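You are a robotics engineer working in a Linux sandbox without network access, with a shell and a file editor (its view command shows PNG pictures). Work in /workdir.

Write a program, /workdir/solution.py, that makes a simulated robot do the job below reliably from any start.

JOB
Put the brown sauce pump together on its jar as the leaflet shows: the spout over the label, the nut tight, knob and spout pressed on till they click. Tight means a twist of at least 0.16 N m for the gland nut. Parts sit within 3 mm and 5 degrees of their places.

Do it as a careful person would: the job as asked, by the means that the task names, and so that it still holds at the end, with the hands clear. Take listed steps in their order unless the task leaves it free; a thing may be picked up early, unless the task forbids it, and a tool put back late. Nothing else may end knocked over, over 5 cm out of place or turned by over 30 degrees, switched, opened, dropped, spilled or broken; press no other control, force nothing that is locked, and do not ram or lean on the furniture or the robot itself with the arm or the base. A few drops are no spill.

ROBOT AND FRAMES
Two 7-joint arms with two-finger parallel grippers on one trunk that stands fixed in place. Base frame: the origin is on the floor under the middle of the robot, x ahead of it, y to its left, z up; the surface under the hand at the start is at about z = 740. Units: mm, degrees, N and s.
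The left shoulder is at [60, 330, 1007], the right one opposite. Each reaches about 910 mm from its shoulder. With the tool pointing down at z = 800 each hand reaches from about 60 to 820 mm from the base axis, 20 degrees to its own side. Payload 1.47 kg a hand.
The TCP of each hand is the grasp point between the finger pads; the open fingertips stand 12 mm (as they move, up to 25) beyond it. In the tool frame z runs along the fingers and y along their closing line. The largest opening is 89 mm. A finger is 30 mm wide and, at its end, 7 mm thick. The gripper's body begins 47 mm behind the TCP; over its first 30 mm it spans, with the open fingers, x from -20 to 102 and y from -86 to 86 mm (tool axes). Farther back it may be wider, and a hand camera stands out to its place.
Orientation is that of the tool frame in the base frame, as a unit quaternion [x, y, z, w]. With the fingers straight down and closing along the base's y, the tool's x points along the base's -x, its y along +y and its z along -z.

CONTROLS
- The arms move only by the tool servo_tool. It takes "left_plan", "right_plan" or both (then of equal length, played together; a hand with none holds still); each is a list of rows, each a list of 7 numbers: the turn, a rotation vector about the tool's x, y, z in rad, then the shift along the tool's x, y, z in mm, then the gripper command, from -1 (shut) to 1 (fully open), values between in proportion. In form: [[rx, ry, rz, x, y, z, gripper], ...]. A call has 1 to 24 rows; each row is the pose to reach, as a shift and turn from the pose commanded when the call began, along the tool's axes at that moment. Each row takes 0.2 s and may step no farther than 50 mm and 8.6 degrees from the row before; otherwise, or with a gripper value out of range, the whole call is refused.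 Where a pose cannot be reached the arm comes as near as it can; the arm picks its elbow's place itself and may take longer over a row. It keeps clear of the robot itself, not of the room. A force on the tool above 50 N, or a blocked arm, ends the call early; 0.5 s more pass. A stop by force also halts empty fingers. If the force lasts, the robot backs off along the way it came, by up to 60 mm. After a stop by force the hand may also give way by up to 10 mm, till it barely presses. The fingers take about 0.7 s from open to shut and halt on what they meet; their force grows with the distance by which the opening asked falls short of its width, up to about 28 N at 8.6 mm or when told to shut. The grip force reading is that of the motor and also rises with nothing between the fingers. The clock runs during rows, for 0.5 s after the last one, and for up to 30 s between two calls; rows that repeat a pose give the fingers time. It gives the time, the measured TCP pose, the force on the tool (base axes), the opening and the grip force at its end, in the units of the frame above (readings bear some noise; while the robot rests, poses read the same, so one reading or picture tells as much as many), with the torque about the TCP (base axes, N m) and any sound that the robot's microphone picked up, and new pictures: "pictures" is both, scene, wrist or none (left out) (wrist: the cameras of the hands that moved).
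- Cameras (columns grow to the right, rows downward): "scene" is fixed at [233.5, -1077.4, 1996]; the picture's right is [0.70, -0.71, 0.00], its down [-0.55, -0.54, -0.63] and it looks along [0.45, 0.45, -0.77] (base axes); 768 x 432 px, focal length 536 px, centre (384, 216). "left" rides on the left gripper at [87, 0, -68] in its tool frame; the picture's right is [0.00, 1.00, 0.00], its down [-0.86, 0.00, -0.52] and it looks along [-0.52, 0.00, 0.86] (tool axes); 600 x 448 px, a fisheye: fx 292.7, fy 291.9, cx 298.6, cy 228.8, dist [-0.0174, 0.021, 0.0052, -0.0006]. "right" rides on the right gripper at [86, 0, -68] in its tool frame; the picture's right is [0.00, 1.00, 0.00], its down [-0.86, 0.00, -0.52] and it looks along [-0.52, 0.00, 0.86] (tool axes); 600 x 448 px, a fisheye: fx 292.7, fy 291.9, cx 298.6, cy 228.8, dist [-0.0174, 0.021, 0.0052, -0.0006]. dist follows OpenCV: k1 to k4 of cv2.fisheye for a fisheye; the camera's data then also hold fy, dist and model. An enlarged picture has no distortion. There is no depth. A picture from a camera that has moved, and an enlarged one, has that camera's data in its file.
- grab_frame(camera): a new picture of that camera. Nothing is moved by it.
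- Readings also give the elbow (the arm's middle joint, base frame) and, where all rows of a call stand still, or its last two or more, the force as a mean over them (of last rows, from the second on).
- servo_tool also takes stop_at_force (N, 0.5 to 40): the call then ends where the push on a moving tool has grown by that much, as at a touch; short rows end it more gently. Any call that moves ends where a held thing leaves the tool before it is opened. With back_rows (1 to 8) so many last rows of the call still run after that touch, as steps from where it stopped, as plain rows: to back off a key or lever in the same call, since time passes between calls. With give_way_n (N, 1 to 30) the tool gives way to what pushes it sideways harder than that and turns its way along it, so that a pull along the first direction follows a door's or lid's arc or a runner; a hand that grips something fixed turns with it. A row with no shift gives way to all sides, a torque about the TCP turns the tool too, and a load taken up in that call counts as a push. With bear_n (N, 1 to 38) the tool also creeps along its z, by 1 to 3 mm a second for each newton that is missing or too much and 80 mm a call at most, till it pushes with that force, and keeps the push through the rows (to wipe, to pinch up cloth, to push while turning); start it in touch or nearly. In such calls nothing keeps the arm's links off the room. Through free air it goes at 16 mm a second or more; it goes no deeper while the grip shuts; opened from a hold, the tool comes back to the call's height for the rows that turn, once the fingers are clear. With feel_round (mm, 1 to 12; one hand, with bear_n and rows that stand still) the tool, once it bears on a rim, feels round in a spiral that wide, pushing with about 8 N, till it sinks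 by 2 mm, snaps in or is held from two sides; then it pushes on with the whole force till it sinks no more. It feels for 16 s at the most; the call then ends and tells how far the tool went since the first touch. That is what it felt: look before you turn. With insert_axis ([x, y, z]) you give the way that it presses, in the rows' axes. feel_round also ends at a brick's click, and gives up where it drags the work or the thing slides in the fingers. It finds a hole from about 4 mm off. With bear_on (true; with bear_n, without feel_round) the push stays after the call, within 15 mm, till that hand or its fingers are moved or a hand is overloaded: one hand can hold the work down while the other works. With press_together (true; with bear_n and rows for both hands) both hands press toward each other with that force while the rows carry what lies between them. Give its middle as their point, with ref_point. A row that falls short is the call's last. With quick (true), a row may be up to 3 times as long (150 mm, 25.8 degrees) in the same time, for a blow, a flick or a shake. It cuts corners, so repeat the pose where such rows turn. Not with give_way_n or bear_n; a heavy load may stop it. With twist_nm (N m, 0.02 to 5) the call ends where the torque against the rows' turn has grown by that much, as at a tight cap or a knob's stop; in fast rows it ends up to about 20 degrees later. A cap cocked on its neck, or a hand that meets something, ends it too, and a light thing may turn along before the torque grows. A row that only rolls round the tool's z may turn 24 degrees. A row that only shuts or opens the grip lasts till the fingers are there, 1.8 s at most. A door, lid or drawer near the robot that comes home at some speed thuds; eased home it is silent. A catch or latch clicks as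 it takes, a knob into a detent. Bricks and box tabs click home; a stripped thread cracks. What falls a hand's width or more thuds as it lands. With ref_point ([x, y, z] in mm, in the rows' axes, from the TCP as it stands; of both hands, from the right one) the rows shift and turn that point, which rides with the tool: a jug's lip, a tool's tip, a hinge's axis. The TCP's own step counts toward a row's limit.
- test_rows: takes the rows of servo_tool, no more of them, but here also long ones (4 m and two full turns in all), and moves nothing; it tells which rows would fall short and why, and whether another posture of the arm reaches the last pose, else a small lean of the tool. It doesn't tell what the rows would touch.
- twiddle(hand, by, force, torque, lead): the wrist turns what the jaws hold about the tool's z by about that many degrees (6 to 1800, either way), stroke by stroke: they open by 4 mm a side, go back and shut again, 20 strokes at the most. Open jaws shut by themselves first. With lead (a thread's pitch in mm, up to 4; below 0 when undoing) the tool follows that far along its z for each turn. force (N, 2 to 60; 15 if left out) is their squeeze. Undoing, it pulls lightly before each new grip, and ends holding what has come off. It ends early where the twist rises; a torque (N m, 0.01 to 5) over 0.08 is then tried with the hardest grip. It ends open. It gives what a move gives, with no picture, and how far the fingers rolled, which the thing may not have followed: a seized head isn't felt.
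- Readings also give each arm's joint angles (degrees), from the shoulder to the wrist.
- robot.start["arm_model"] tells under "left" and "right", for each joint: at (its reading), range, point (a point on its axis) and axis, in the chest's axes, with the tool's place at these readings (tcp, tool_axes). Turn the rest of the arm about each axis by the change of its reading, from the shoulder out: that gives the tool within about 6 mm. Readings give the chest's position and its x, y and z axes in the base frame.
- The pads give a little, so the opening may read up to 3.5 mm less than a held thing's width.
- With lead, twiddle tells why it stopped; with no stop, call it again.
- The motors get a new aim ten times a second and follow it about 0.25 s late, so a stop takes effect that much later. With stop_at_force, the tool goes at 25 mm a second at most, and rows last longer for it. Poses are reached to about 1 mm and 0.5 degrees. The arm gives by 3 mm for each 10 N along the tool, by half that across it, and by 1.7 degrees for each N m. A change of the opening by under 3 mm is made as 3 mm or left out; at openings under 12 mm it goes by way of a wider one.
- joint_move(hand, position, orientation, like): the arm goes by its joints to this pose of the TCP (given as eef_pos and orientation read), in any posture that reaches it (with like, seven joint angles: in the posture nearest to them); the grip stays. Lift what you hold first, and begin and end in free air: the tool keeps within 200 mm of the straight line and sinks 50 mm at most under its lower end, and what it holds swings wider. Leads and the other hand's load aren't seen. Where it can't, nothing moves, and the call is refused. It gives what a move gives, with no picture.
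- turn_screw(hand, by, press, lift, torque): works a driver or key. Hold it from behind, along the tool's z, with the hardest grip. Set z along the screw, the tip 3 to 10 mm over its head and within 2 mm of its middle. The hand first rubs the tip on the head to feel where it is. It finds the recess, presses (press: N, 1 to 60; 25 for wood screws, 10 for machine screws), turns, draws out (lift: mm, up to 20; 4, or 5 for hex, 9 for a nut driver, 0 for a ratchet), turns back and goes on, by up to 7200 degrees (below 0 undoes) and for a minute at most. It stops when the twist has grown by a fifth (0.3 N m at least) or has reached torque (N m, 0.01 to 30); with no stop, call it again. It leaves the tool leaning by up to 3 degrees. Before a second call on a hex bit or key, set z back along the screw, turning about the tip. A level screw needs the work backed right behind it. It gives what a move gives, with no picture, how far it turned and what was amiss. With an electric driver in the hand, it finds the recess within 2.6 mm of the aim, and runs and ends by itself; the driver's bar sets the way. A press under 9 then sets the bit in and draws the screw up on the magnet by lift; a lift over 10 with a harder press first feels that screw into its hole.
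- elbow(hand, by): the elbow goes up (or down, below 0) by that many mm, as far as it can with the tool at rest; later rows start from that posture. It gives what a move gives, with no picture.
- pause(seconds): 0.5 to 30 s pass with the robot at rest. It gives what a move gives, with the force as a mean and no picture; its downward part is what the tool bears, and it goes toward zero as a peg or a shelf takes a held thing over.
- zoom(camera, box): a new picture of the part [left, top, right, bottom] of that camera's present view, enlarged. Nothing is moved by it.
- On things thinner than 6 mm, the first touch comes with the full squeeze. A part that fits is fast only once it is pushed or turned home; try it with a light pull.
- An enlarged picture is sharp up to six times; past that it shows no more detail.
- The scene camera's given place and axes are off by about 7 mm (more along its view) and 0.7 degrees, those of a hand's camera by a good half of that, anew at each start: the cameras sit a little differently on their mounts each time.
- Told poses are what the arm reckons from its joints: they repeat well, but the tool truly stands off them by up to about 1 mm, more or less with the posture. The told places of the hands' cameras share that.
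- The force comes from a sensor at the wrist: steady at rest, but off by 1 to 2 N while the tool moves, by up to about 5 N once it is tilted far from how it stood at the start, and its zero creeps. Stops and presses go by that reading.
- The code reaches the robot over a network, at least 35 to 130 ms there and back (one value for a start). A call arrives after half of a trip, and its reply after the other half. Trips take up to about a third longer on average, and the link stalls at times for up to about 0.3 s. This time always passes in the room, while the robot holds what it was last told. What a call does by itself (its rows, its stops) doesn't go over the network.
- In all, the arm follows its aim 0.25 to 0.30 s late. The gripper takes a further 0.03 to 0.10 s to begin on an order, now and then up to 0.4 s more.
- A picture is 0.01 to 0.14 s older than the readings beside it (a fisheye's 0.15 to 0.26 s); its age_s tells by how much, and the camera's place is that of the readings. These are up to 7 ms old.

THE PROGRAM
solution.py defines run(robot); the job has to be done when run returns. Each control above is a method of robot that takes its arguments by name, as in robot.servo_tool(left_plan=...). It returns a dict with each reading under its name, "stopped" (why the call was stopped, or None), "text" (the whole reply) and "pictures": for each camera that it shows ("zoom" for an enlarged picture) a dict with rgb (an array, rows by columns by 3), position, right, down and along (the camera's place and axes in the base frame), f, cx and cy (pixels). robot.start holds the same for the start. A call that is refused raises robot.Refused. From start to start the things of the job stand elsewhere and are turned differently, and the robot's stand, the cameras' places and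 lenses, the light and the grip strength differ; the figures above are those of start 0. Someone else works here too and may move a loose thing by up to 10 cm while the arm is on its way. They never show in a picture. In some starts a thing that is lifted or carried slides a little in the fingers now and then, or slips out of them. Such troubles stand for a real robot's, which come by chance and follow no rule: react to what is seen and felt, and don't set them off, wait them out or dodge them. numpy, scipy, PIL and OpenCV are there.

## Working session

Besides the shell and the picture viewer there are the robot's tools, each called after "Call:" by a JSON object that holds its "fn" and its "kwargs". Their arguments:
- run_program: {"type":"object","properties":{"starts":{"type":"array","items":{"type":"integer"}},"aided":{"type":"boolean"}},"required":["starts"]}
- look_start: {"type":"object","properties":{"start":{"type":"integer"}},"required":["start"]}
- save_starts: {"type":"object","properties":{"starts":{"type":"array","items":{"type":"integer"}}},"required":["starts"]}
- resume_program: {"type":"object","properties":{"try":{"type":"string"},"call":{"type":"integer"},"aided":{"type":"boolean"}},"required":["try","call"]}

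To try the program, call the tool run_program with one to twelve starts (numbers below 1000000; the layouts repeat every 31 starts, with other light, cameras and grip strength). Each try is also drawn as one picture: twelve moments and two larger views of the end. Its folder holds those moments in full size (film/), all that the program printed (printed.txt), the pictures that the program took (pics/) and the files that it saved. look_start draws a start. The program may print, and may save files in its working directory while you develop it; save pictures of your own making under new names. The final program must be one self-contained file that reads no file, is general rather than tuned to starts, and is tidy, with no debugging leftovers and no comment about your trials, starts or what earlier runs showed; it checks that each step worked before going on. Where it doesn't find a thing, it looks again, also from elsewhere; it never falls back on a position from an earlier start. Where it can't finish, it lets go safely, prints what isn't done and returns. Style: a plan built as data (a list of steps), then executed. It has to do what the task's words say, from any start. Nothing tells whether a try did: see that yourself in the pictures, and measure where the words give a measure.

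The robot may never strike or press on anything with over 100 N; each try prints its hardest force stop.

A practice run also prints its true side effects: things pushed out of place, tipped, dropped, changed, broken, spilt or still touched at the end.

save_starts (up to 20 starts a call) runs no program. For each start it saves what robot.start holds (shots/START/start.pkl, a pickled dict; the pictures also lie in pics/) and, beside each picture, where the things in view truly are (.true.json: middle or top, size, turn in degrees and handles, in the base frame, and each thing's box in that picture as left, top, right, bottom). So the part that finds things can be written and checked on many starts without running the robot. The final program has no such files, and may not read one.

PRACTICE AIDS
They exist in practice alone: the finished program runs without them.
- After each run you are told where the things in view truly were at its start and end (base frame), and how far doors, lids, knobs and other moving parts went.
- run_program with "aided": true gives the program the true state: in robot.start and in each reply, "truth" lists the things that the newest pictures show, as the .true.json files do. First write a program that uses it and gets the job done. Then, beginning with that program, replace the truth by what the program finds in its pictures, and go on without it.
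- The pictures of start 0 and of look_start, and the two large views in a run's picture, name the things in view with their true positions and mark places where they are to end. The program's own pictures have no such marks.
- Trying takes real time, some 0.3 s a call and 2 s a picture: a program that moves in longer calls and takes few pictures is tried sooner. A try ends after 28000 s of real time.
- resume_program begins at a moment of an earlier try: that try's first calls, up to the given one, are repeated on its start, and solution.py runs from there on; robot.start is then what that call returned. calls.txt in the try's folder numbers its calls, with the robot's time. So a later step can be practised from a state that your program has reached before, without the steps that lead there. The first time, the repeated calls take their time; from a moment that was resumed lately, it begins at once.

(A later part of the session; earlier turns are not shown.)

View /tmp/m.png

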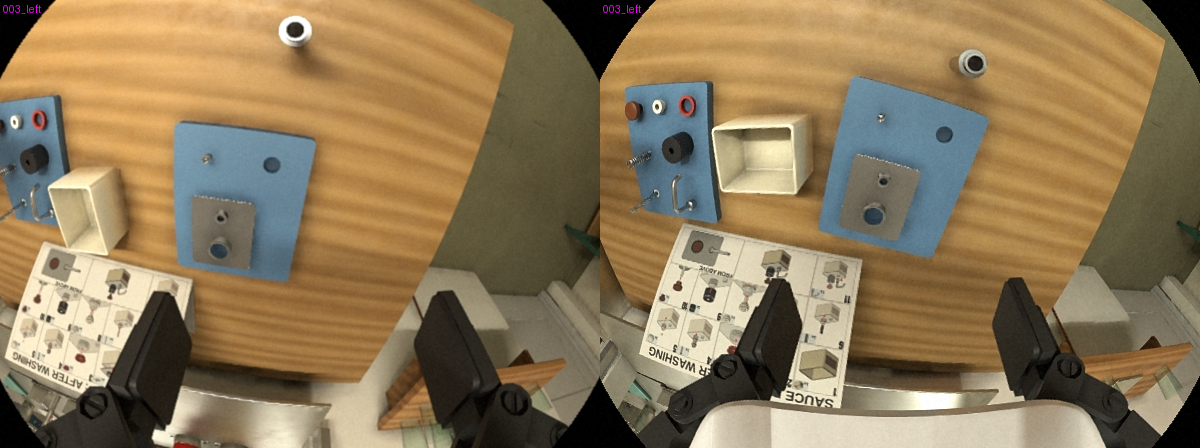

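```bash
cd /workdir; ls; ls dev; wc -l dev/*.py; cat dev/d_job.py
```

```text
__pycache__
dev
pics
runs
shots
solution.py
start0
survey.py
a_vision.py
a_vision_old.py
b_hand.py
c1.py
c2.py
c3.py
c_things.py
d_job.py
dbg.py
e1.py
e10.py
e11.py
e12.py
e13.py
e14.py
e15.py
e2.py
e3.py
e4.py
e5.py
e6.py
e7.py
e8.py
e9.py
ed.py
lib.py
lib0.py
lib1.py
mL.pkl
mR.pkl
mk.py
mk.sh
mont.py
p2.py
parts0.py
parts1.py
r1.py
r2.py
rect.py
s1.py
s2.py
shapefit.py
sm.py
t1.py
t2.py
t3.py
t4.py
t5.py
t5b.py
t6.py
t7.py
t8.py
v1.py
v2.py
z_dev.py
   388 dev/a_vision.py
   387 dev/a_vision_old.py
   127 dev/b_hand.py
    24 dev/c1.py
    34 dev/c2.py
    18 dev/c3.py
    81 dev/c_things.py
   473 dev/d_job.py
    24 dev/dbg.py
    18 dev/e1.py
    10 dev/e10.py
    13 dev/e11.py
    13 dev/e12.py
    16 dev/e13.py
    15 dev/e14.py
    19 dev/e15.py
    23 dev/e2.py
    42 dev/e3.py
    25 dev/e4.py
    23 dev/e5.py
    34 dev/e6.py
    44 dev/e7.py
    69 dev/e8.py
    23 dev/e9.py
     8 dev/ed.py
    12 dev/lib.py
    63 dev/lib0.py
    26 dev/lib1.py
    13 dev/mk.py
    12 dev/mont.py
    29 dev/p2.py
    15 dev/parts0.py
    44 dev/parts1.py
    17 dev/r1.py
    13 dev/r2.py
    28 dev/rect.py
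    16 dev/s1.py
    32 dev/s2.py
    33 dev/shapefit.py
    17 dev/sm.py
    20 dev/t1.py
    27 dev/t2.py
    18 dev/t3.py
    23 dev/t4.py
    14 dev/t5.py
     8 dev/t5b.py
    14 dev/t6.py
    15 dev/t7.py
     8 dev/t8.py
     9 dev/v1.py
    10 dev/v2.py
    90 dev/z_dev.py
  2577 total


# ---------------------------------------------------------------- the job

WORK_SPOT = np.array([395.0, 35.0, TABLE])
JAR_YAW = -90.0  # the label faces the robot
ENTERED = 4.5    # a part that has come this far past a rim is inside it
ATTEMPTS = 5

# The offsets by which a part feels round for its opening. The aim is least sure along the camera's view, which is x.
PROBES = sorted((np.array([0.6 * (i + j % 2 / 2), 0.52 * j, 0]) for i in range(-4, 5) for j in range(-3, 4)),
                key=lambda offset: np.hypot(offset[0], 1.6 * offset[1]))[:25]


@dataclass(frozen=True)
class Fitting:
    """How a part goes in. Points are those of its foot, in the frame of the host that is named with them."""

    part: Thing
    gates: tuple        # (host, point) for each rim that it has to pass, from the top down
    drop: float = 0.0   # how far above its seat it is let go
    click: bool = False
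    sighting: tuple = (0, 0, 45)  # from the first gate to where it is held for aiming


class Job:
    def __init__(self, robot):
        self.robot = robot
        self.left, self.right = Hand(robot, "left"), Hand(robot, "right")
        self.poses = {}  # where each thing was last known to be
        self.built = []  # the jar and what has been put on it

    # ---- room to move

    def skyline(self, hand):
        """The height at which a hand, with what it holds, passes over everything."""
        top = max([pose.p[2] + thing.height for thing, pose in self.poses.items() if thing is not hand.part] + [860.0])
        return top + 25.0 + (hand.hold.p[2] if hand.part else 25.0)

    def room(self, points, *ignored):
        """The least distance from the points to the known things."""
        gaps = [99.0]
        for thing, pose in self.poses.items():
            if thing not in ignored:
                gaps.append(thing.gap(pose.inverse()(points)).min())
        return min(gaps)

    def park(self, hand):
        place = pointing_down([380, 340 * hand.side, 1050], hand.easy_yaw)
        if np.linalg.norm(hand.aim.p - place.p) > 10:
            hand.travel(place, self.skyline(hand))

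    def take_turn(self, hand):
        """Gives one hand the room."""
        self.park(self.right if hand is self.left else self.left)
        return hand

    def hand_for(self, thing):
        return self.take_turn(self.left if self.poses[thing].p[1] > 60 else self.right)

    def hover(self, hand, pose):
        """Goes to a pose for looking, or as much higher as the things below ask for."""
        pose = hand.within_reach(pose)
        while self.room(pose(hand.outline(hand.opening)), hand.part) < 15:
            pose = hand.within_reach(pose.shifted(10 * UP))
        hand.travel(pose, self.skyline(hand))

    # ---- finding things

    def screens(self, thing, hand):
        """What may hide a thing from a hand's camera."""
        others = [(other.shapes, self.poses[other]) for other in self.built if other is not thing and other is not JAR]
        return others + ([(hand.part.shapes, hand.pose * hand.hold)] if hand.part else [])

    def note(self, thing, pose):
        """Records a thing's pose; what rides on it goes along."""
        riders = [part for part, (board, _) in HOMES.items() if board is thing and part not in self.built]
        if thing in self.built[:2]:
            riders = self.built
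        change = pose * self.poses[thing].inverse()
        for rider in riders:
            self.poses[rider] = change * self.poses[rider]
        self.poses[thing] = pose

    def recognise(self, hand, thing, guess):
        """The pose of a thing near the guess, from a close look where the hand stands; None if it isn't there."""
        view = hand.look(guess([0, 0, thing.height / 2]), max(thing.radius, thing.height / 2) + 25)
        screens = self.screens(thing, hand)
        yaws = np.arange(-8, 9, 2) if thing.period else [0]
        slack = [2, 2, 1 if thing.radius > 50 else 0, thing.wobble, thing.wobble, 2 if thing.period else 0]
        fits = [fit_edges(thing.shapes, pose, [view], slack, 2.2 if thing.period else 1.6, screens)
                for _, pose in sweep(thing, view, guess, 20, yaws, 1.5 if thing.period else 1.0, 2, screens)]
        best = max(fits, key=lambda fit: fit.support - 0.02 * min(apart(fit.pose.p, guess.p), 5), default=None)
        return best.pose if best and best.support >= thing.support else None

    def inspect(self, hand, thing, guess):
        yaw = guess.yaw - 90 if thing is SPOUT else hand.easy_yaw
        height = max(guess.p[2] + thing.height + 80, 885, self.skyline(hand) if hand.part else 0)
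        self.hover(hand, pointing_down([*guess.p[:2], height], yaw) * Pose([-20, 0, 0]))
        return self.recognise(hand, thing, guess)

    def candidates(self, hand, thing):
        """Likely poses of a thing: where it was, and then what views of the surroundings suggest."""
        yield self.poses[thing]
        for shift in ([-40, 0, 0], [-40, 90 * hand.side, 0], [-120, -50 * hand.side, 0]):
            last = self.poses[thing]
            self.hover(hand, pointing_down([*(last.p + shift)[:2], 1060], hand.easy_yaw))
            view = hand.look()
            yaws = np.arange(-45, 46, 4) if thing.period else [0]
            for _, pose in sweep(thing, view, last, 140, yaws, np.clip(thing.radius / 10, 1.5, 5), 2, self.screens(thing, hand)):
                yield pose

    def find(self, hand, thing):
        for guess in self.candidates(hand, thing):
            pose = self.inspect(hand, thing, guess)
            if pose:
                self.note(thing, pose)
                return pose
        raise Setback(f"the {thing.name} is not to be seen")

    def survey(self):
        """Finds the boards, the jar and the barrel from above."""
        shift = np.r_[np.random.uniform(-40, 40, 2), 0] if self.poses else np.zeros(3)
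        views = {}
        for hand, y in ((self.left, 330), (self.right, -160)):
            hand.opening = hand.FULL_OPENING
            hand.travel(pointing_down(shift + [500, y, 1130], 10 * hand.side), 1050)
            views[hand] = hand.look()
        board_yaws = np.arange(-135, -44, 3)
        self.poses = {}
        for thing, hands, middle, radius, yaws, step in (
                (DRYING_BOARD, [self.left], [640, 310], 200, board_yaws, 6),
                (PEG_BOARD, [self.right], [630, -160], 200, board_yaws, 6),
                (JAR, [self.left, self.right], [630, 80], 200, np.arange(0, 180, 5), 5),
                (BARREL, [self.left], [470, 400], 230, [0], 2.5)):
            found = [result for hand in hands for result in sweep(thing, views[hand], Pose([*middle, TABLE]), radius, yaws, step, 1)]
            if not found:
                raise Setback(f"the {thing.name} is not to be seen")
            self.poses[thing] = max(found, key=lambda result: result[0])[1]
        for part, (board, home) in HOMES.items():
            self.poses[part] = self.poses[board] * home

    def true_camera(self, thing):
        """Measures how a camera sits on its hand, by looking at a round thing from five sides."""
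        hand = self.hand_for(thing)
        hand.opening = hand.FULL_OPENING
        told, start = hand.mount, self.find(hand, thing)
        top = UP * thing.height
        views, spots, x = [], [], np.zeros(8)

        def residuals(x):
            misses = [(view.pixels(start.p + top + [*x[6:], 0], told.nudged(x[:6])) - spot)
                      * np.linalg.norm(view.eye - start.p - top) / view.lens["f"] for view, spot in zip(views, spots)]
            return np.r_[np.concatenate(misses) / 0.4, x[:6] / MOUNT_SLACK]

        for yaw, height, sideways in ((20, 140, 0), (20, 40, 0), (110, 100, 60), (200, 140, 0), (200, 40, 0)):
            place = start.shifted([*x[6:], 0])
            hand.move(hand.within_reach(pointing_down(place.p + top + UP * height, yaw * hand.side) * Pose([0, sideways, 0])))
            view = hand.look(place.p + top, 40)
            view.mount = told.nudged(x[:6])
            found = sweep(thing, view, place, 22, [0], 1.0, 1)
            if not found:
                raise Setback(f"the {thing.name} is no longer in its place")
            views.append(view)
            spots.append(view.pixels(found[0][1].p + top))
            x = least_squares(residuals, x).x
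        views[0].mount = told.nudged(x[:6])
        fit = fit_edges(thing.shapes, start.shifted([*x[6:], 0]), views, [2, 2, 0, 0, 0, 0], 1.2, mount_slack=MOUNT_SLACK)
        if fit.support < thing.support or np.abs(residuals(x)[:-6]).max() > 5:
            raise Setback(f"the views of the {thing.name} don't agree")
        hand.mount, self.poses[thing] = views[0].mount, fit.pose

    # ---- the jar

    def jar_route(self, jar):
        """The poses by which the jar slides out from between the boards, to a spot where it can be turned."""
        rim = JAR.shapes[0].outline(10.0)[0] @ jar.R.T
        spots = [WORK_SPOT + [x, y, 0] for x in range(-20, 41, 10) for y in range(-80, 121, 10)]
        spot = max(spots, key=lambda p: min(self.room(p[None], JAR) - JAR.radius, 25) - 0.1 * apart(p, WORK_SPOT))
        bends = [(jar.p + spot) / 2 + [x, y, 0] for x in (-30, 0, 30) for y in range(-90, 91, 15)]

        def merit(bend):
            way = np.r_[np.linspace(jar.p, bend, 8)[1:], np.linspace(bend, spot, 8)]
            return min(self.room((way[:, None] + rim).reshape(-1, 3), JAR), 15) - 0.02 * apart(bend, (jar.p + spot) / 2)

        return [Pose(p, jar.R) for p in (max(bends, key=merit), spot)]

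    def slide_jar(self, route, spins):
        """Takes the jar by a wall, slides it along the route and turns it by one of the spins."""
        jar, options = self.poses[JAR], []
        for hand in (self.left, self.right):
            for wall, yaw in (([50, 0], 90), ([-50, 0], 90), ([0, 65], 0), ([0, -65], 0)):
                for grip in (jar * pointing_down([*wall, 90], yaw + flip) for flip in (0, 180)):
                    for spin in spins:
                        extent = max(abs(hand.yaw_of(grip) + turned - 140 * hand.side) for turned in (0, spin))
                        merit = min(hand.reach_left(grip), 60) - 0.05 * extent - 3 * max(extent - 125, 0)
                        options.append((merit, hand, jar.inverse() * grip, spin))
        _, hand, grip, spin = max(options, key=lambda option: option[0])
        self.take_turn(hand)
        hand.opening = 30
        jar = self.find(hand, JAR)
        self.close_on(hand, JAR, jar * grip, 40)
        way = [pose * grip for pose in (jar, *route)]
        way += [route[-1].nudged([0, 0, 0, 0, 0, spin * share]) * grip for share in np.linspace(0, 1, 13)[1:]]
        hand.move(*(pose.shifted(UP) for pose in way), step=15, swing=5)
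        self.let_go(hand, 40)

    def shows_label(self, hand):
        """Whether the label is on the jar's side toward the robot."""
        jar = self.poses[JAR]
        self.hover(hand, pointing_down(jar([0, -95, 160]), hand.easy_yaw))
        view = hand.look(jar([0, -67, 50]), 70)

        def brightness(xs, zs):
            points = np.array([[x, -67.3, z] for x in xs for z in zs])
            return np.median(view.sample(view.rgb, view.pixels(jar(points))).sum(1))

        return brightness(range(-25, 26, 5), range(35, 66, 5)) < 0.7 * brightness(range(-35, 36, 5), (10, 14, 82, 86))

    def bring_jar(self):
        """Stands the jar where both hands reach it, with its label toward the robot."""
        for _ in range(4):
            hand = self.hand_for(JAR)
            hand.opening = hand.FULL_OPENING
            jar = self.find(hand, JAR)
            spin = wrap(JAR_YAW - jar.yaw, 180)
            jar = self.poses[JAR] = upright(jar.p, JAR_YAW - spin)
            route = self.jar_route(jar)
            if apart(jar.p, route[-1].p) > 25 or abs(spin) > 10:
                self.slide_jar(route, [spin])
                continue
            if self.shows_label(hand):
                self.built = [JAR]
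                return
            self.slide_jar(route[-1:], [spin + 180, spin - 180])
        raise Setback("the jar does not stand with its label to the front")

    # ---- taking and letting go

    def best_grip(self, hand, part):
        """The tool's pose for taking a part: clear of the other things, and leaning only as far as the reach asks for."""
        pose, options = self.poses[part], []
        tips = pose(part.tips)
        axis = pose.R if part.wobble else turn([0, 0, pose.yaw])
        for turned in ([0] if part is SPOUT else range(0, 181, 20)):
            yaw = -90 if part is SPOUT else hand.easy_yaw + turned * hand.side - pose.yaw
            for lean in sorted(range(-27, 28, 3), key=abs):
                tool = Pose(tips, axis @ pointing_down([0, 0, 0], yaw).R @ turn([0, lean, 0]))
                tool = (tool * Pose([0, 0, -fingertip(part.width)])).shifted(UP * 15 * abs(np.sin(np.radians(lean))))
                reach = hand.reach_left(tool.shifted(35 * UP))
                room = self.room(tool(hand.outline(part.opening)), part, PEG_BOARD, DRYING_BOARD)
                options.append((3 * min(reach, 12) + 2 * min(room, 10) - 0.3 * abs(lean) - 0.03 * turned, tool))
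                if reach > 12:
                    break
        return max(options, key=lambda option: option[0])[1]

    def close_on(self, hand, thing, grip, height):
        """Comes down on a thing from this height and shuts the fingers on it."""
        self.hover(hand, grip.shifted(UP * height))
        if not hand.move(hand.within_reach(grip.shifted(UP * height)), grip.shifted(2 * UP), step=5, stop_at_force=5):
            raise Setback(f"the fingers met something above the {thing.name}")
        hand.settle(grip)
        hand.open_to(0)
        if not thing.width - 4 < hand.width < thing.width + 4:
            hand.open_to(thing.opening)
            raise Setback(f"the fingers missed the {thing.name}")
        hand.part, hand.hold = thing, hand.pose.inverse() * self.poses[thing]

    def pick(self, part):
        hand = self.hand_for(part)
        hand.opening = part.opening
        pose = self.find(hand, part)
        self.close_on(hand, part, self.best_grip(hand, part), part.height - part.tips[2] + 17)
        hand.shift(pose.R @ UP * 30, step=8)
        return hand

    def let_go(self, hand, rise):
        part = hand.part
        self.poses[part], hand.part = hand.pose * hand.hold, None
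        hand.open_to(part.opening)
        hand.move(hand.within_reach(hand.aim.shifted(UP * rise)), step=15)

    # ---- putting a part in

    def tool_for(self, hand, foot):
        """The tool's pose that holds the part upright with its foot at a point, turned as the jar is."""
        if hand.part.period:
            return upright(foot, self.poses[self.built[:2][-1]].yaw) * hand.hold.inverse()
        return upright(foot, hand.easy_yaw - hand.hold.inverse().yaw) * hand.hold.inverse()

    def see_held(self, hand):
        """Measures how the part sits in the fingers. It is taken to have slid only where the picture says so."""
        part = hand.part
        if part.soft:
            return
        view = hand.look((hand.pose * hand.hold)([0, 0, part.height / 2]), max(part.radius, part.height / 2) + 12)
        view.tool = Pose()
        spin = 1.0 if part.period else 0.0
        lean = 1.0 if part.height > 50 or part.period else 0.0
        fit = fit_edges(part.shapes, hand.hold, [view], [1, 0.3, 0.03, 0.02, lean, spin], 1.6, pivot=part.tips)
        if fit.support < 0.85:
            for slide in (0, 4, 8):
                other = fit_edges(part.shapes, hand.hold.shifted(UP * slide), [view], [2, 0.3, 2, 0.02, 2, spin], 3.0, pivot=part.tips)
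                fit = other if other.support > fit.support + 0.08 else fit
        if fit.support < 0.6 * part.support:
            raise Setback(f"the {part.name} does not sit in the fingers as it was taken")
        hand.hold = fit.pose

    def see_host(self, hand, host, point):
        """Measures where the opening of a built part stands."""
        view = hand.look(self.poses[host](point), 32)
        slack = [0.3, 0.3, 0, 2, 2, 0] if host is PLUNGER else [1, 1, 0, 0, 0, 0]
        fit = fit_edges(host.shapes, self.poses[host], [view], slack, 4.0 if host is PLUNGER else 1.6, self.screens(host, hand))
        self.poses[host] = fit.pose

    def take_aim(self, hand, fitting):
        """Holds the part above its opening, and looks at both."""
        host, point = fitting.gates[0]
        base = self.built[:2][-1]
        for _ in range(3):
            foot = self.poses[host](point) + np.multiply(fitting.sighting, [1, hand.side, 1])
            hand.travel(self.tool_for(hand, foot), self.skyline(hand))
            self.see_held(hand)
            last = self.poses[base]
            self.note(base, self.recognise(hand, base, last) or self.find(hand, base))
            if apart(last.p, self.poses[base].p) < 8:
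                break
        for host, point in fitting.gates:
            if host is not JAR:
                self.see_host(hand, host, np.add(point, [0, 0, 0]))

    def enter(self, hand, mouth, depth):
        """Feels the held part past a rim, touch by touch. Gives the step from the mouth at which it went in."""
        for offset in PROBES:
            probe = turn([0, 0, hand.aim.yaw]) @ offset * (2 if hand.part is LID else 1)
            tool = self.tool_for(hand, mouth + probe)
            hand.settle(tool.shifted(2.5 * UP), 0.25)
            hand.move(tool.shifted(-depth * UP), step=1.2, stop_at_force=3)
            if tool.p[2] - hand.pose.p[2] > min(ENTERED, depth - 1):
                return probe
            hand.move(tool.shifted(2.5 * UP))
        raise Setback(f"the {hand.part.name} does not go in")

    def press_home(self, hand, limit):
        """Pushes straight down till a click is heard or the push reaches the limit."""
        hand.rest()
        idle = hand.force[2]
        for _ in range(12):
            hand.shift(-2 * UP, step=1.5)
            if hand.heard("snap", "click"):
                return True
            if hand.force[2] - idle > limit:
                break
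        return False

    def confirm(self, hand, part, seat):
        """Looks whether a part sits in its place."""
        self.hover(hand, pointing_down(seat([0, 0, part.height + 70]), hand.yaw_of(hand.aim)) * Pose([-20, 0, 0]))
        view = hand.look(seat([0, 0, part.height]), part.radius + 25)
        slack = [1, 1, 0.05, part.wobble, part.wobble, 2 if part.period else 0]
        fit = fit_edges(part.shapes, seat, [view], slack, 4.0 if part is PLUNGER else 2.2, self.screens(part, hand))
        self.poses[part] = fit.pose

    def fit(self, fitting):
        part = fitting.part
        hand = self.left if self.left.part else self.right if self.right.part else self.pick(part)
        self.take_aim(hand, fitting)
        host, seat = SEATS[part]
        seat = self.poses[host] * seat
        end = seat.p[2] + fitting.drop
        for number, (host, point) in enumerate(fitting.gates):
            mouth = self.poses[host](point)
            if number:
                if not hand.move(self.tool_for(hand, mouth + 6 * UP), step=4, stop_at_force=4):
                    raise Setback(f"the {part.name} sticks")
            else:
                hand.move(self.tool_for(hand, mouth + 25 * UP), self.tool_for(hand, mouth + 8 * UP))
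            foot = mouth + self.enter(hand, mouth, min(mouth[2] - end, 7.0))
        hand.move(self.tool_for(hand, [*foot[:2], end - (0 if fitting.drop else 1.5)]), step=3, stop_at_force=4)
        if fitting.click and not self.press_home(hand, 22):
            raise Setback(f"the {part.name} has not clicked")
        self.let_go(hand, 40)
        self.poses[part] = seat
        self.built.append(part)
        if part not in (BALL, SPRING):
            self.confirm(hand, part, seat)

    def tighten(self):
        """Runs the nut down its thread and then pulls it up, pressing on it so that the jar stands still."""
        hand = self.take_turn(self.right)
        hand.opening = NUT.opening
        self.find(hand, LID)
        axis = self.poses[LID]([0, 22, 0])
        tool = pointing_down([*axis[:2], self.poses[NUT].p[2] + NUT.tips[2] + fingertip(NUT.width)], hand.easy_yaw)
        hand.travel(tool.shifted(60 * UP), self.skyline(hand))
        if not hand.move(tool.shifted(2 * UP), step=5, stop_at_force=5):
            raise Setback("the fingers met something above the nut")
        hand.settle(tool)
        for _ in range(3):
            hand.read(self.robot.twiddle(hand=hand.name, by=1800, lead=2, torque=0.12), 1.0)
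            if hand.reply["stopped"]:
                break
        hand.opening = NUT.opening + 5
        hand.move(pointing_down(hand.aim.p, hand.easy_yaw))
        hand.open_to(0)
        hand.play([hand.aim * Pose(R=turn([0, 0, 2.5 * k])) for k in range(1, 25)], bear_n=12, twist_nm=0.3)
        twist = hand.rest()
        hand.open_to(NUT.opening)
        hand.shift(70 * UP)
        self.poses[NUT] = self.poses[NUT].shifted(-6 * UP)

    def stand_clear(self):
        for hand in (self.left, self.right):
            self.park(hand)

    def recover(self):
        """Makes ready for another attempt."""
        for hand in (self.left, self.right):
            if hand.part and hand.width < hand.part.width - 4:
                self.poses[hand.part] = upright([*hand.pose.p[:2], TABLE])
                hand.part = None


MOUNT_SLACK = np.array([4, 4, 4, 0.5, 0.5, 0.5])

# Where each part belongs, in the frame of its host.
SEATS = {
    LID: (JAR, Pose([0, 0, 87])),
    SEAL: (LID, Pose([0, 22, 20.3])),
    BARREL: (LID, Pose([0, 22, -69.3])),
    BALL: (BARREL, Pose([0, 0, 4])),
    SPRING: (BARREL, Pose([0, 0, 6.3])),
    PLUNGER: (BARREL, Pose([0, 0, 66.3])),
    GUIDE: (BARREL, Pose([0, 0, 107.8])),
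    NUT: (LID, Pose([0, 22, 26])),
    KNOB: (PLUNGER, Pose([0, 0, 87])),
    SPOUT: (LID, Pose([0, -40, 13.4])),
}

PLAN = [
    ("look over the table", Job.survey),
    ("true the left camera", Job.true_camera, BARREL),
    ("true the right camera", Job.true_camera, GUIDE),
    ("stand the jar ready", Job.bring_jar),
    ("lay the lid on the jar", Job.fit, Fitting(LID, ((JAR, (0, 0, 95)),), sighting=(0, 110, 45))),
    ("put the seal in the neck", Job.fit, Fitting(SEAL, ((LID, (0, 22, 28)),), drop=2.2)),
    ("hang the barrel in the seal", Job.fit, Fitting(BARREL, ((SEAL, (0, 0, 10.5)),))),
    ("drop the ball in the barrel", Job.fit, Fitting(BALL, ((BARREL, (0, 0, 115)),), drop=108.5)),
    ("put the spring in the barrel", Job.fit, Fitting(SPRING, ((BARREL, (0, 0, 115)),), drop=71)),
    ("stand the plunger on the spring", Job.fit, Fitting(PLUNGER, ((BARREL, (0, 0, 115)),))),
    ("slide the guide down the rod", Job.fit, Fitting(GUIDE, ((PLUNGER, (0, 0, 99)), (BARREL, (0, 0, 115))))),
    ("set the nut on the neck", Job.fit, Fitting(NUT, ((PLUNGER, (0, 0, 63)),), sighting=(0, 0, 115))),
    ("tighten the nut", Job.tighten),
    ("press the knob on", Job.fit, Fitting(KNOB, ((PLUNGER, (0, 0, 99)),), click=True, sighting=(0, 0, 55))),
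    ("press the spout in", Job.fit, Fitting(SPOUT, ((LID, (0, -40, 23.8)),), click=True, sighting=(-30, 0, 70))),
    ("take the hands away", Job.stand_clear),
]


def run(robot):
    job = Job(robot)
    for number, (title, action, *arguments) in enumerate(PLAN):
        for _ in range(ATTEMPTS):
            try:
                action(job, *arguments)
                break
            except Setback as setback:
                print(f"{title}: {setback}")
                job.recover()
        else:
            print("Not done: " + "; ".join(step[0] for step in PLAN[number:]))
            return
    print("The pump is put together.")
```

```bash
cd /workdir; cat dev/b_hand.py; cat dev/c_things.py
```

```text
# ---------------------------------------------------------------- hands

class Setback(Exception):
    """Something has not worked out; the step may be tried again."""


class Hand:
    """One arm with its gripper and camera."""

    FULL_OPENING = 89.0
    GIVE = np.array([0.15, 0.15, 0.3])  # mm for each N, along the tool's axes

    def __init__(self, robot, name):
        self.robot, self.name = robot, name
        self.side = 1 if name == "left" else -1
        self.shoulder = np.array([60.0, 330.0 * self.side, 1007.0])
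        self.easy_yaw = 20.0 * self.side
        self.lens = robot.start["pictures"][name]
        self.part = self.hold = None  # what it holds, and that thing's pose in the tool's frame
        self.read(robot.start, 1.0)
        self.opening = self.FULL_OPENING if self.width > 85 else 0.0 if self.squeeze > 10 else self.width
        axes = np.stack([self.lens[k] for k in ("right", "down", "along")], 1)
        self.mount = self.pose.inverse() * Pose(self.lens["position"], Rotation.from_matrix(axes).as_matrix())

    def read(self, reply, trust):
        """Takes a reply's readings, and draws the reckoned commanded pose toward them by the share trust."""
        self.reply = reply
        self.pose = Pose(reply[self.name + "_eef_pos"], Rotation.from_quat(reply[self.name + "_orientation"]).as_matrix())
        self.force = np.array(reply[self.name + "_force"], float)
        self.torque = np.array(reply[self.name + "_wrist_torque"], float)
        self.width, self.squeeze = reply[self.name + "_grip_width"], reply[self.name + "_grip_force"]
        unloaded = self.pose.p - self.pose.R @ (self.GIVE * (self.force @ self.pose.R))
        aim = getattr(self, "aim", self.pose)
        gap = np.r_[unloaded - aim.p, Rotation.from_matrix(self.pose.R @ aim.R.T).as_rotvec(degrees=True)]
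        self.aim = aim.nudged(gap * (trust if np.abs(gap).max() < 2.5 else 1.0))
        return reply

    def heard(self, *sounds):
        return any(sound in line for line in self.reply["text"].splitlines() if "heard" in line for sound in sounds)

    def yaw_of(self, pose):
        """A pose's yaw, counted through the range that this wrist turns in."""
        middle = 140.0 * self.side
        return middle + wrap(pose.yaw - middle)

    def reach_left(self, pose):
        """How much farther from the shoulder the tool could stand."""
        wrist = pose([0, 0, -247]) - self.shoulder
        return 76.0 + np.sqrt(max(645.0 ** 2 - wrist[2] ** 2, 0.0)) - np.hypot(*wrist[:2])

    def within_reach(self, pose):
        return pose.shifted(unit((self.shoulder - pose.p) * [1, 1, 0]) * max(0.0, 12.0 - self.reach_left(pose)))

    def outline(self, opening):
        """Points on the fingers, their links and the camera, in the tool's frame."""
        fingers = [(x, side * (opening / 2 + y), z) for x in (-15, 0, 15) for side in (1, -1)
                   for y, z in ((0, fingertip(opening)), (7, fingertip(opening)), (22, -8), (41, -47))]
        return np.array(fingers + [(x, y, -47) for x in (-20, 20, 60, 102) for y in (-25, 0, 25)])

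    def play(self, poses, **options):
        """Sends poses as rows, with the present opening."""
        grip = float(np.clip(2 * self.opening / self.FULL_OPENING - 1, -1, 1))
        for first in range(0, len(poses), 24):
            steps = [self.aim.inverse() * pose for pose in poses[first:first + 24]]
            rows = [[*Rotation.from_matrix(s.R).as_rotvec().tolist(), *s.p.tolist(), grip] for s in steps]
            reply = self.robot.servo_tool(**{self.name + "_plan": rows}, **options)
            self.aim = poses[first + len(rows) - 1]
            self.read(reply, 1.0 if reply["stopped"] or "bear_n" in options or "give_way_n" in options else 0.35)
            if reply["stopped"]:
                break
        return reply

    def line(self, start, end, step, swing=8.0):
        """The poses along a straight line, turning the way that the wrist's range allows."""
        spin = self.yaw_of(end) - self.yaw_of(start)
        lean = Rotation.from_matrix((turn([0, 0, spin]) @ start.R).T @ end.R).as_rotvec(degrees=True)
        count = int(max(np.linalg.norm(end.p - start.p) / step, (abs(spin) + np.linalg.norm(lean)) / swing)) + 1
        return [Pose(start.p + (end.p - start.p) * t, turn([0, 0, spin * t]) @ start.R @ turn(lean * t))
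                for t in np.arange(1, count + 1) / count]

    def move(self, *targets, step=40.0, swing=8.0, **options):
        """Goes through the targets; True if it got there. A stop that the options don't ask for is a setback."""
        poses = [pose for a, b in zip((self.aim, *targets), targets) for pose in self.line(a, b, step, swing)]
        stopped = self.play(poses, **options)["stopped"]
        if self.part and self.width < self.part.width - 4:
            raise Setback(f"the {self.part.name} has slipped out of the fingers")
        if stopped and not options:
            raise Setback(f"the {self.name} arm was stopped: {stopped}")
        return not stopped

    def shift(self, by, **options):
        return self.move(self.aim.shifted(by), **options)

    def travel(self, target, height):
        """Goes up to at least this height, across, and down to the target."""
        height = max(height, min(self.aim.p[2], target.p[2]))
        self.move(*(self.within_reach(pose.shifted(UP * max(height - pose.p[2], 0))) for pose in (self.aim, target)), target)

    def settle(self, target, tolerance=0.35):
        """Goes to a pose and corrects till the readings agree with it."""
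        self.move(target, step=10)
        for _ in range(6):
            if apart(self.pose.p, target.p) < tolerance:
                break
            self.move(target)

    def open_to(self, opening):
        self.opening = opening
        return self.play([self.aim])

    def rest(self, seconds=0.5):
        return self.read(self.robot.pause(seconds=seconds), 0.0)

    def look(self, point=None, radius=None):
        """A picture at rest: the whole view, or enlarged to show a ball of this radius round the point."""
        self.rest()
        if point is None:
            picture = self.robot.grab_frame(camera=self.name)["pictures"][self.name]
        else:
            seen = (self.pose * self.mount).inverse()(point)
            half = int(np.clip(radius * self.lens["f"] / np.linalg.norm(seen), 50, 150))
            size = np.array(self.lens["rgb"].shape[1::-1])
            u, v = np.clip(project(self.lens, seen), half, size - half).astype(int).tolist()
            picture = self.robot.zoom(camera=self.name, box=[u - half, v - half, u + half, v + half])["pictures"]["zoom"]
        return View(picture, self.pose, self.mount, self.width)


# ---------------------------------------------------------------- the things of the job

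TABLE, BOARD_TOP = 740.0, 760.0


def ring(radius, height):
    a = np.radians(np.arange(0, 360, 45))
    return np.stack([radius * np.cos(a), radius * np.sin(a), height + 0 * a], 1)


@dataclass(frozen=True, eq=False)
class Thing:
    """A thing in its own frame: the origin is under its middle, and z is up as the leaflet shows it."""

    name: str
    shapes: tuple
    radius: float
    height: float
    colour: tuple = None        # its colour ...
    patch: np.ndarray = None    # ... at these points
    period: float = 0.0         # the turn after which it looks the same; 0 if it is round
    wobble: float = 0.0         # how far it may lean where it is kept, in degrees
    support: float = 0.6        # the share of its edges that a true sighting shows
    width: float = 0.0          # the opening at which it is held
    tips: tuple = (0, 0, 0)     # where the fingertips come to
    soft: bool = False

    @property
    def opening(self):
        """How far the fingers open to take it and to let it go."""
        return max(2 * self.radius if self.soft else self.width, 12) + 16

    def gap(self, points):
        """How far points, given in its frame, lie from it."""
        shape = self.shapes[0]
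        level = shape.outside(points) if isinstance(shape, Block) else np.hypot(points[:, 0], points[:, 1]) - self.radius
        return np.maximum(level, points[:, 2] - self.height)


SPOUT_PATH = ([(0, 0, 27.6)] + [(0, 13.6 * (np.cos(a) - 1), 57.4 + 13.6 * np.sin(a)) for a in np.radians([0, 22, 45, 68, 90])]
              + [(0, -49.9 - 14.2 * np.sin(a), 56.8 + 14.2 * np.cos(a)) for a in np.radians([0, 23, 47, 70])] + [(0, -68, 48.5)])

PEG_BOARD, DRYING_BOARD = (Thing(name, (Block(110, 140, 9, 0, 20),), 178, 20, (87, 111, 127), ring(95, 20), 180, support=0.4)
                           for name in ("peg board", "drying board"))
JAR = Thing("jar", (Block(52.5, 67.5, 8.5, 1, 95, 4.8),), 86, 95, (184, 167, 129), ring(35, 94), 180, support=0.45, width=5)
LID = Thing("lid", (Block(54, 69, 9, 8.4, 11.2), Turned((16, 11.2), (19.7, 11.2), (18.8, 28), (16, 28), at=(0, 22, 0)),
                    Turned((6, 11.2), (10.3, 11.2), (10.3, 23.8), (6, 23.8), at=(0, -40, 0))),
            88, 28, (152, 144, 125), ring(48, 11.2), 360, support=0.45, width=40, tips=(0, 22, 14))
SEAL = Thing("seal", (Turned((13.4, 0), (15.5, 0), (15.5, 8.4), (18.6, 8.4), (18.6, 10.5), (13.4, 10.5)),),
             18.6, 10.5, (181, 82, 70), ring(16, 10.5), width=16.5, tips=(0, 0, 6), soft=True)
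BARREL = Thing("barrel", (Turned((4, 0), (11.2, 0), (12.7, 2), (12.7, 100.3), (18.1, 100.3), (18.1, 103.1), (12.7, 103.1),
                                 (12.7, 115), (9.6, 115), (9.6, 4)),),
               18.1, 115, (16, 15, 12), ring(4, 115), support=0.5, width=25, tips=(0, 0, 104.8))
BALL = Thing("ball", (Sphere(7),), 7, 14, width=14, tips=(0, 0, 3.5))
SPRING = Thing("spring", (Turned((7.3, 1), (8.8, 1), (8.8, 59), (7.3, 59)),), 9, 60, width=18, tips=(0, 0, 41))
PLUNGER = Thing("plunger", (Turned((0, 0), (9.05, 0), (9.05, 13.2), (5, 13.2), (5, 97.4), (3.8, 99), (0, 99)),),
                9, 99, wobble=2.0, width=10, tips=(0, 0, 78))
GUIDE = Thing("rod guide", (Turned((5.55, 0), (9.1, 0), (9.1, 7.2), (12.85, 7.2), (12.85, 15.55), (5.55, 15.55)),),
              12.85, 15.55, (238, 235, 208), ring(9, 15.55), width=25.6, tips=(0, 0, 8))
NUT = Thing("gland nut", (Turned((20, 0), (24.8, 0), (24.8, 37), (24.2, 37), (24.2, 40), (6, 40), (6, 36), (20, 36), plain=(3,)),),
            25, 40, (54, 52, 46), ring(16, 40), width=49.4, tips=(0, 0, 24))
KNOB = Thing("knob", (Turned((5, 0), (11, 0), (11, 12), (18.95, 14.5), (18.95, 22.8), (17, 26), (10, 27.5), (0, 28), (0, 15)),),
             19, 28, (112, 67, 43), ring(10, 27), width=37.8, tips=(0, 0, 13))
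SPOUT = Thing("spout", (Turned((0, 0), (5.6, 0), (5.6, 10.4), (9.5, 10.4), (9.5, 26.6), (5, 27.6), (0, 27.6), plain=(5,)),
                        Pipe(5, *SPOUT_PATH)),
              45, 76, period=360, wobble=2.0, width=10, tips=(0, -3, 54))

# Where the boards' pegs and holes hold the parts, in the boards' frames.
HOMES = {
    LID: (DRYING_BOARD, Pose([20, 45, 20])),
    BALL: (DRYING_BOARD, Pose([50, -90, 27])),
    SEAL: (PEG_BOARD, Pose([-70, -100, 20])),
    GUIDE: (PEG_BOARD, Pose([0, -100, 20])),
    KNOB: (PEG_BOARD, Pose([68, -95, 20])),
    NUT: (PEG_BOARD, Pose([-50, -25, 20])),
    SPRING: (PEG_BOARD, Pose([55, 0, 20])),
    PLUNGER: (PEG_BOARD, Pose([55, 90, 6])),
    SPOUT: (PEG_BOARD, Pose([-55, 101, 11.5], turn([9, 0, 0]))),
}
```

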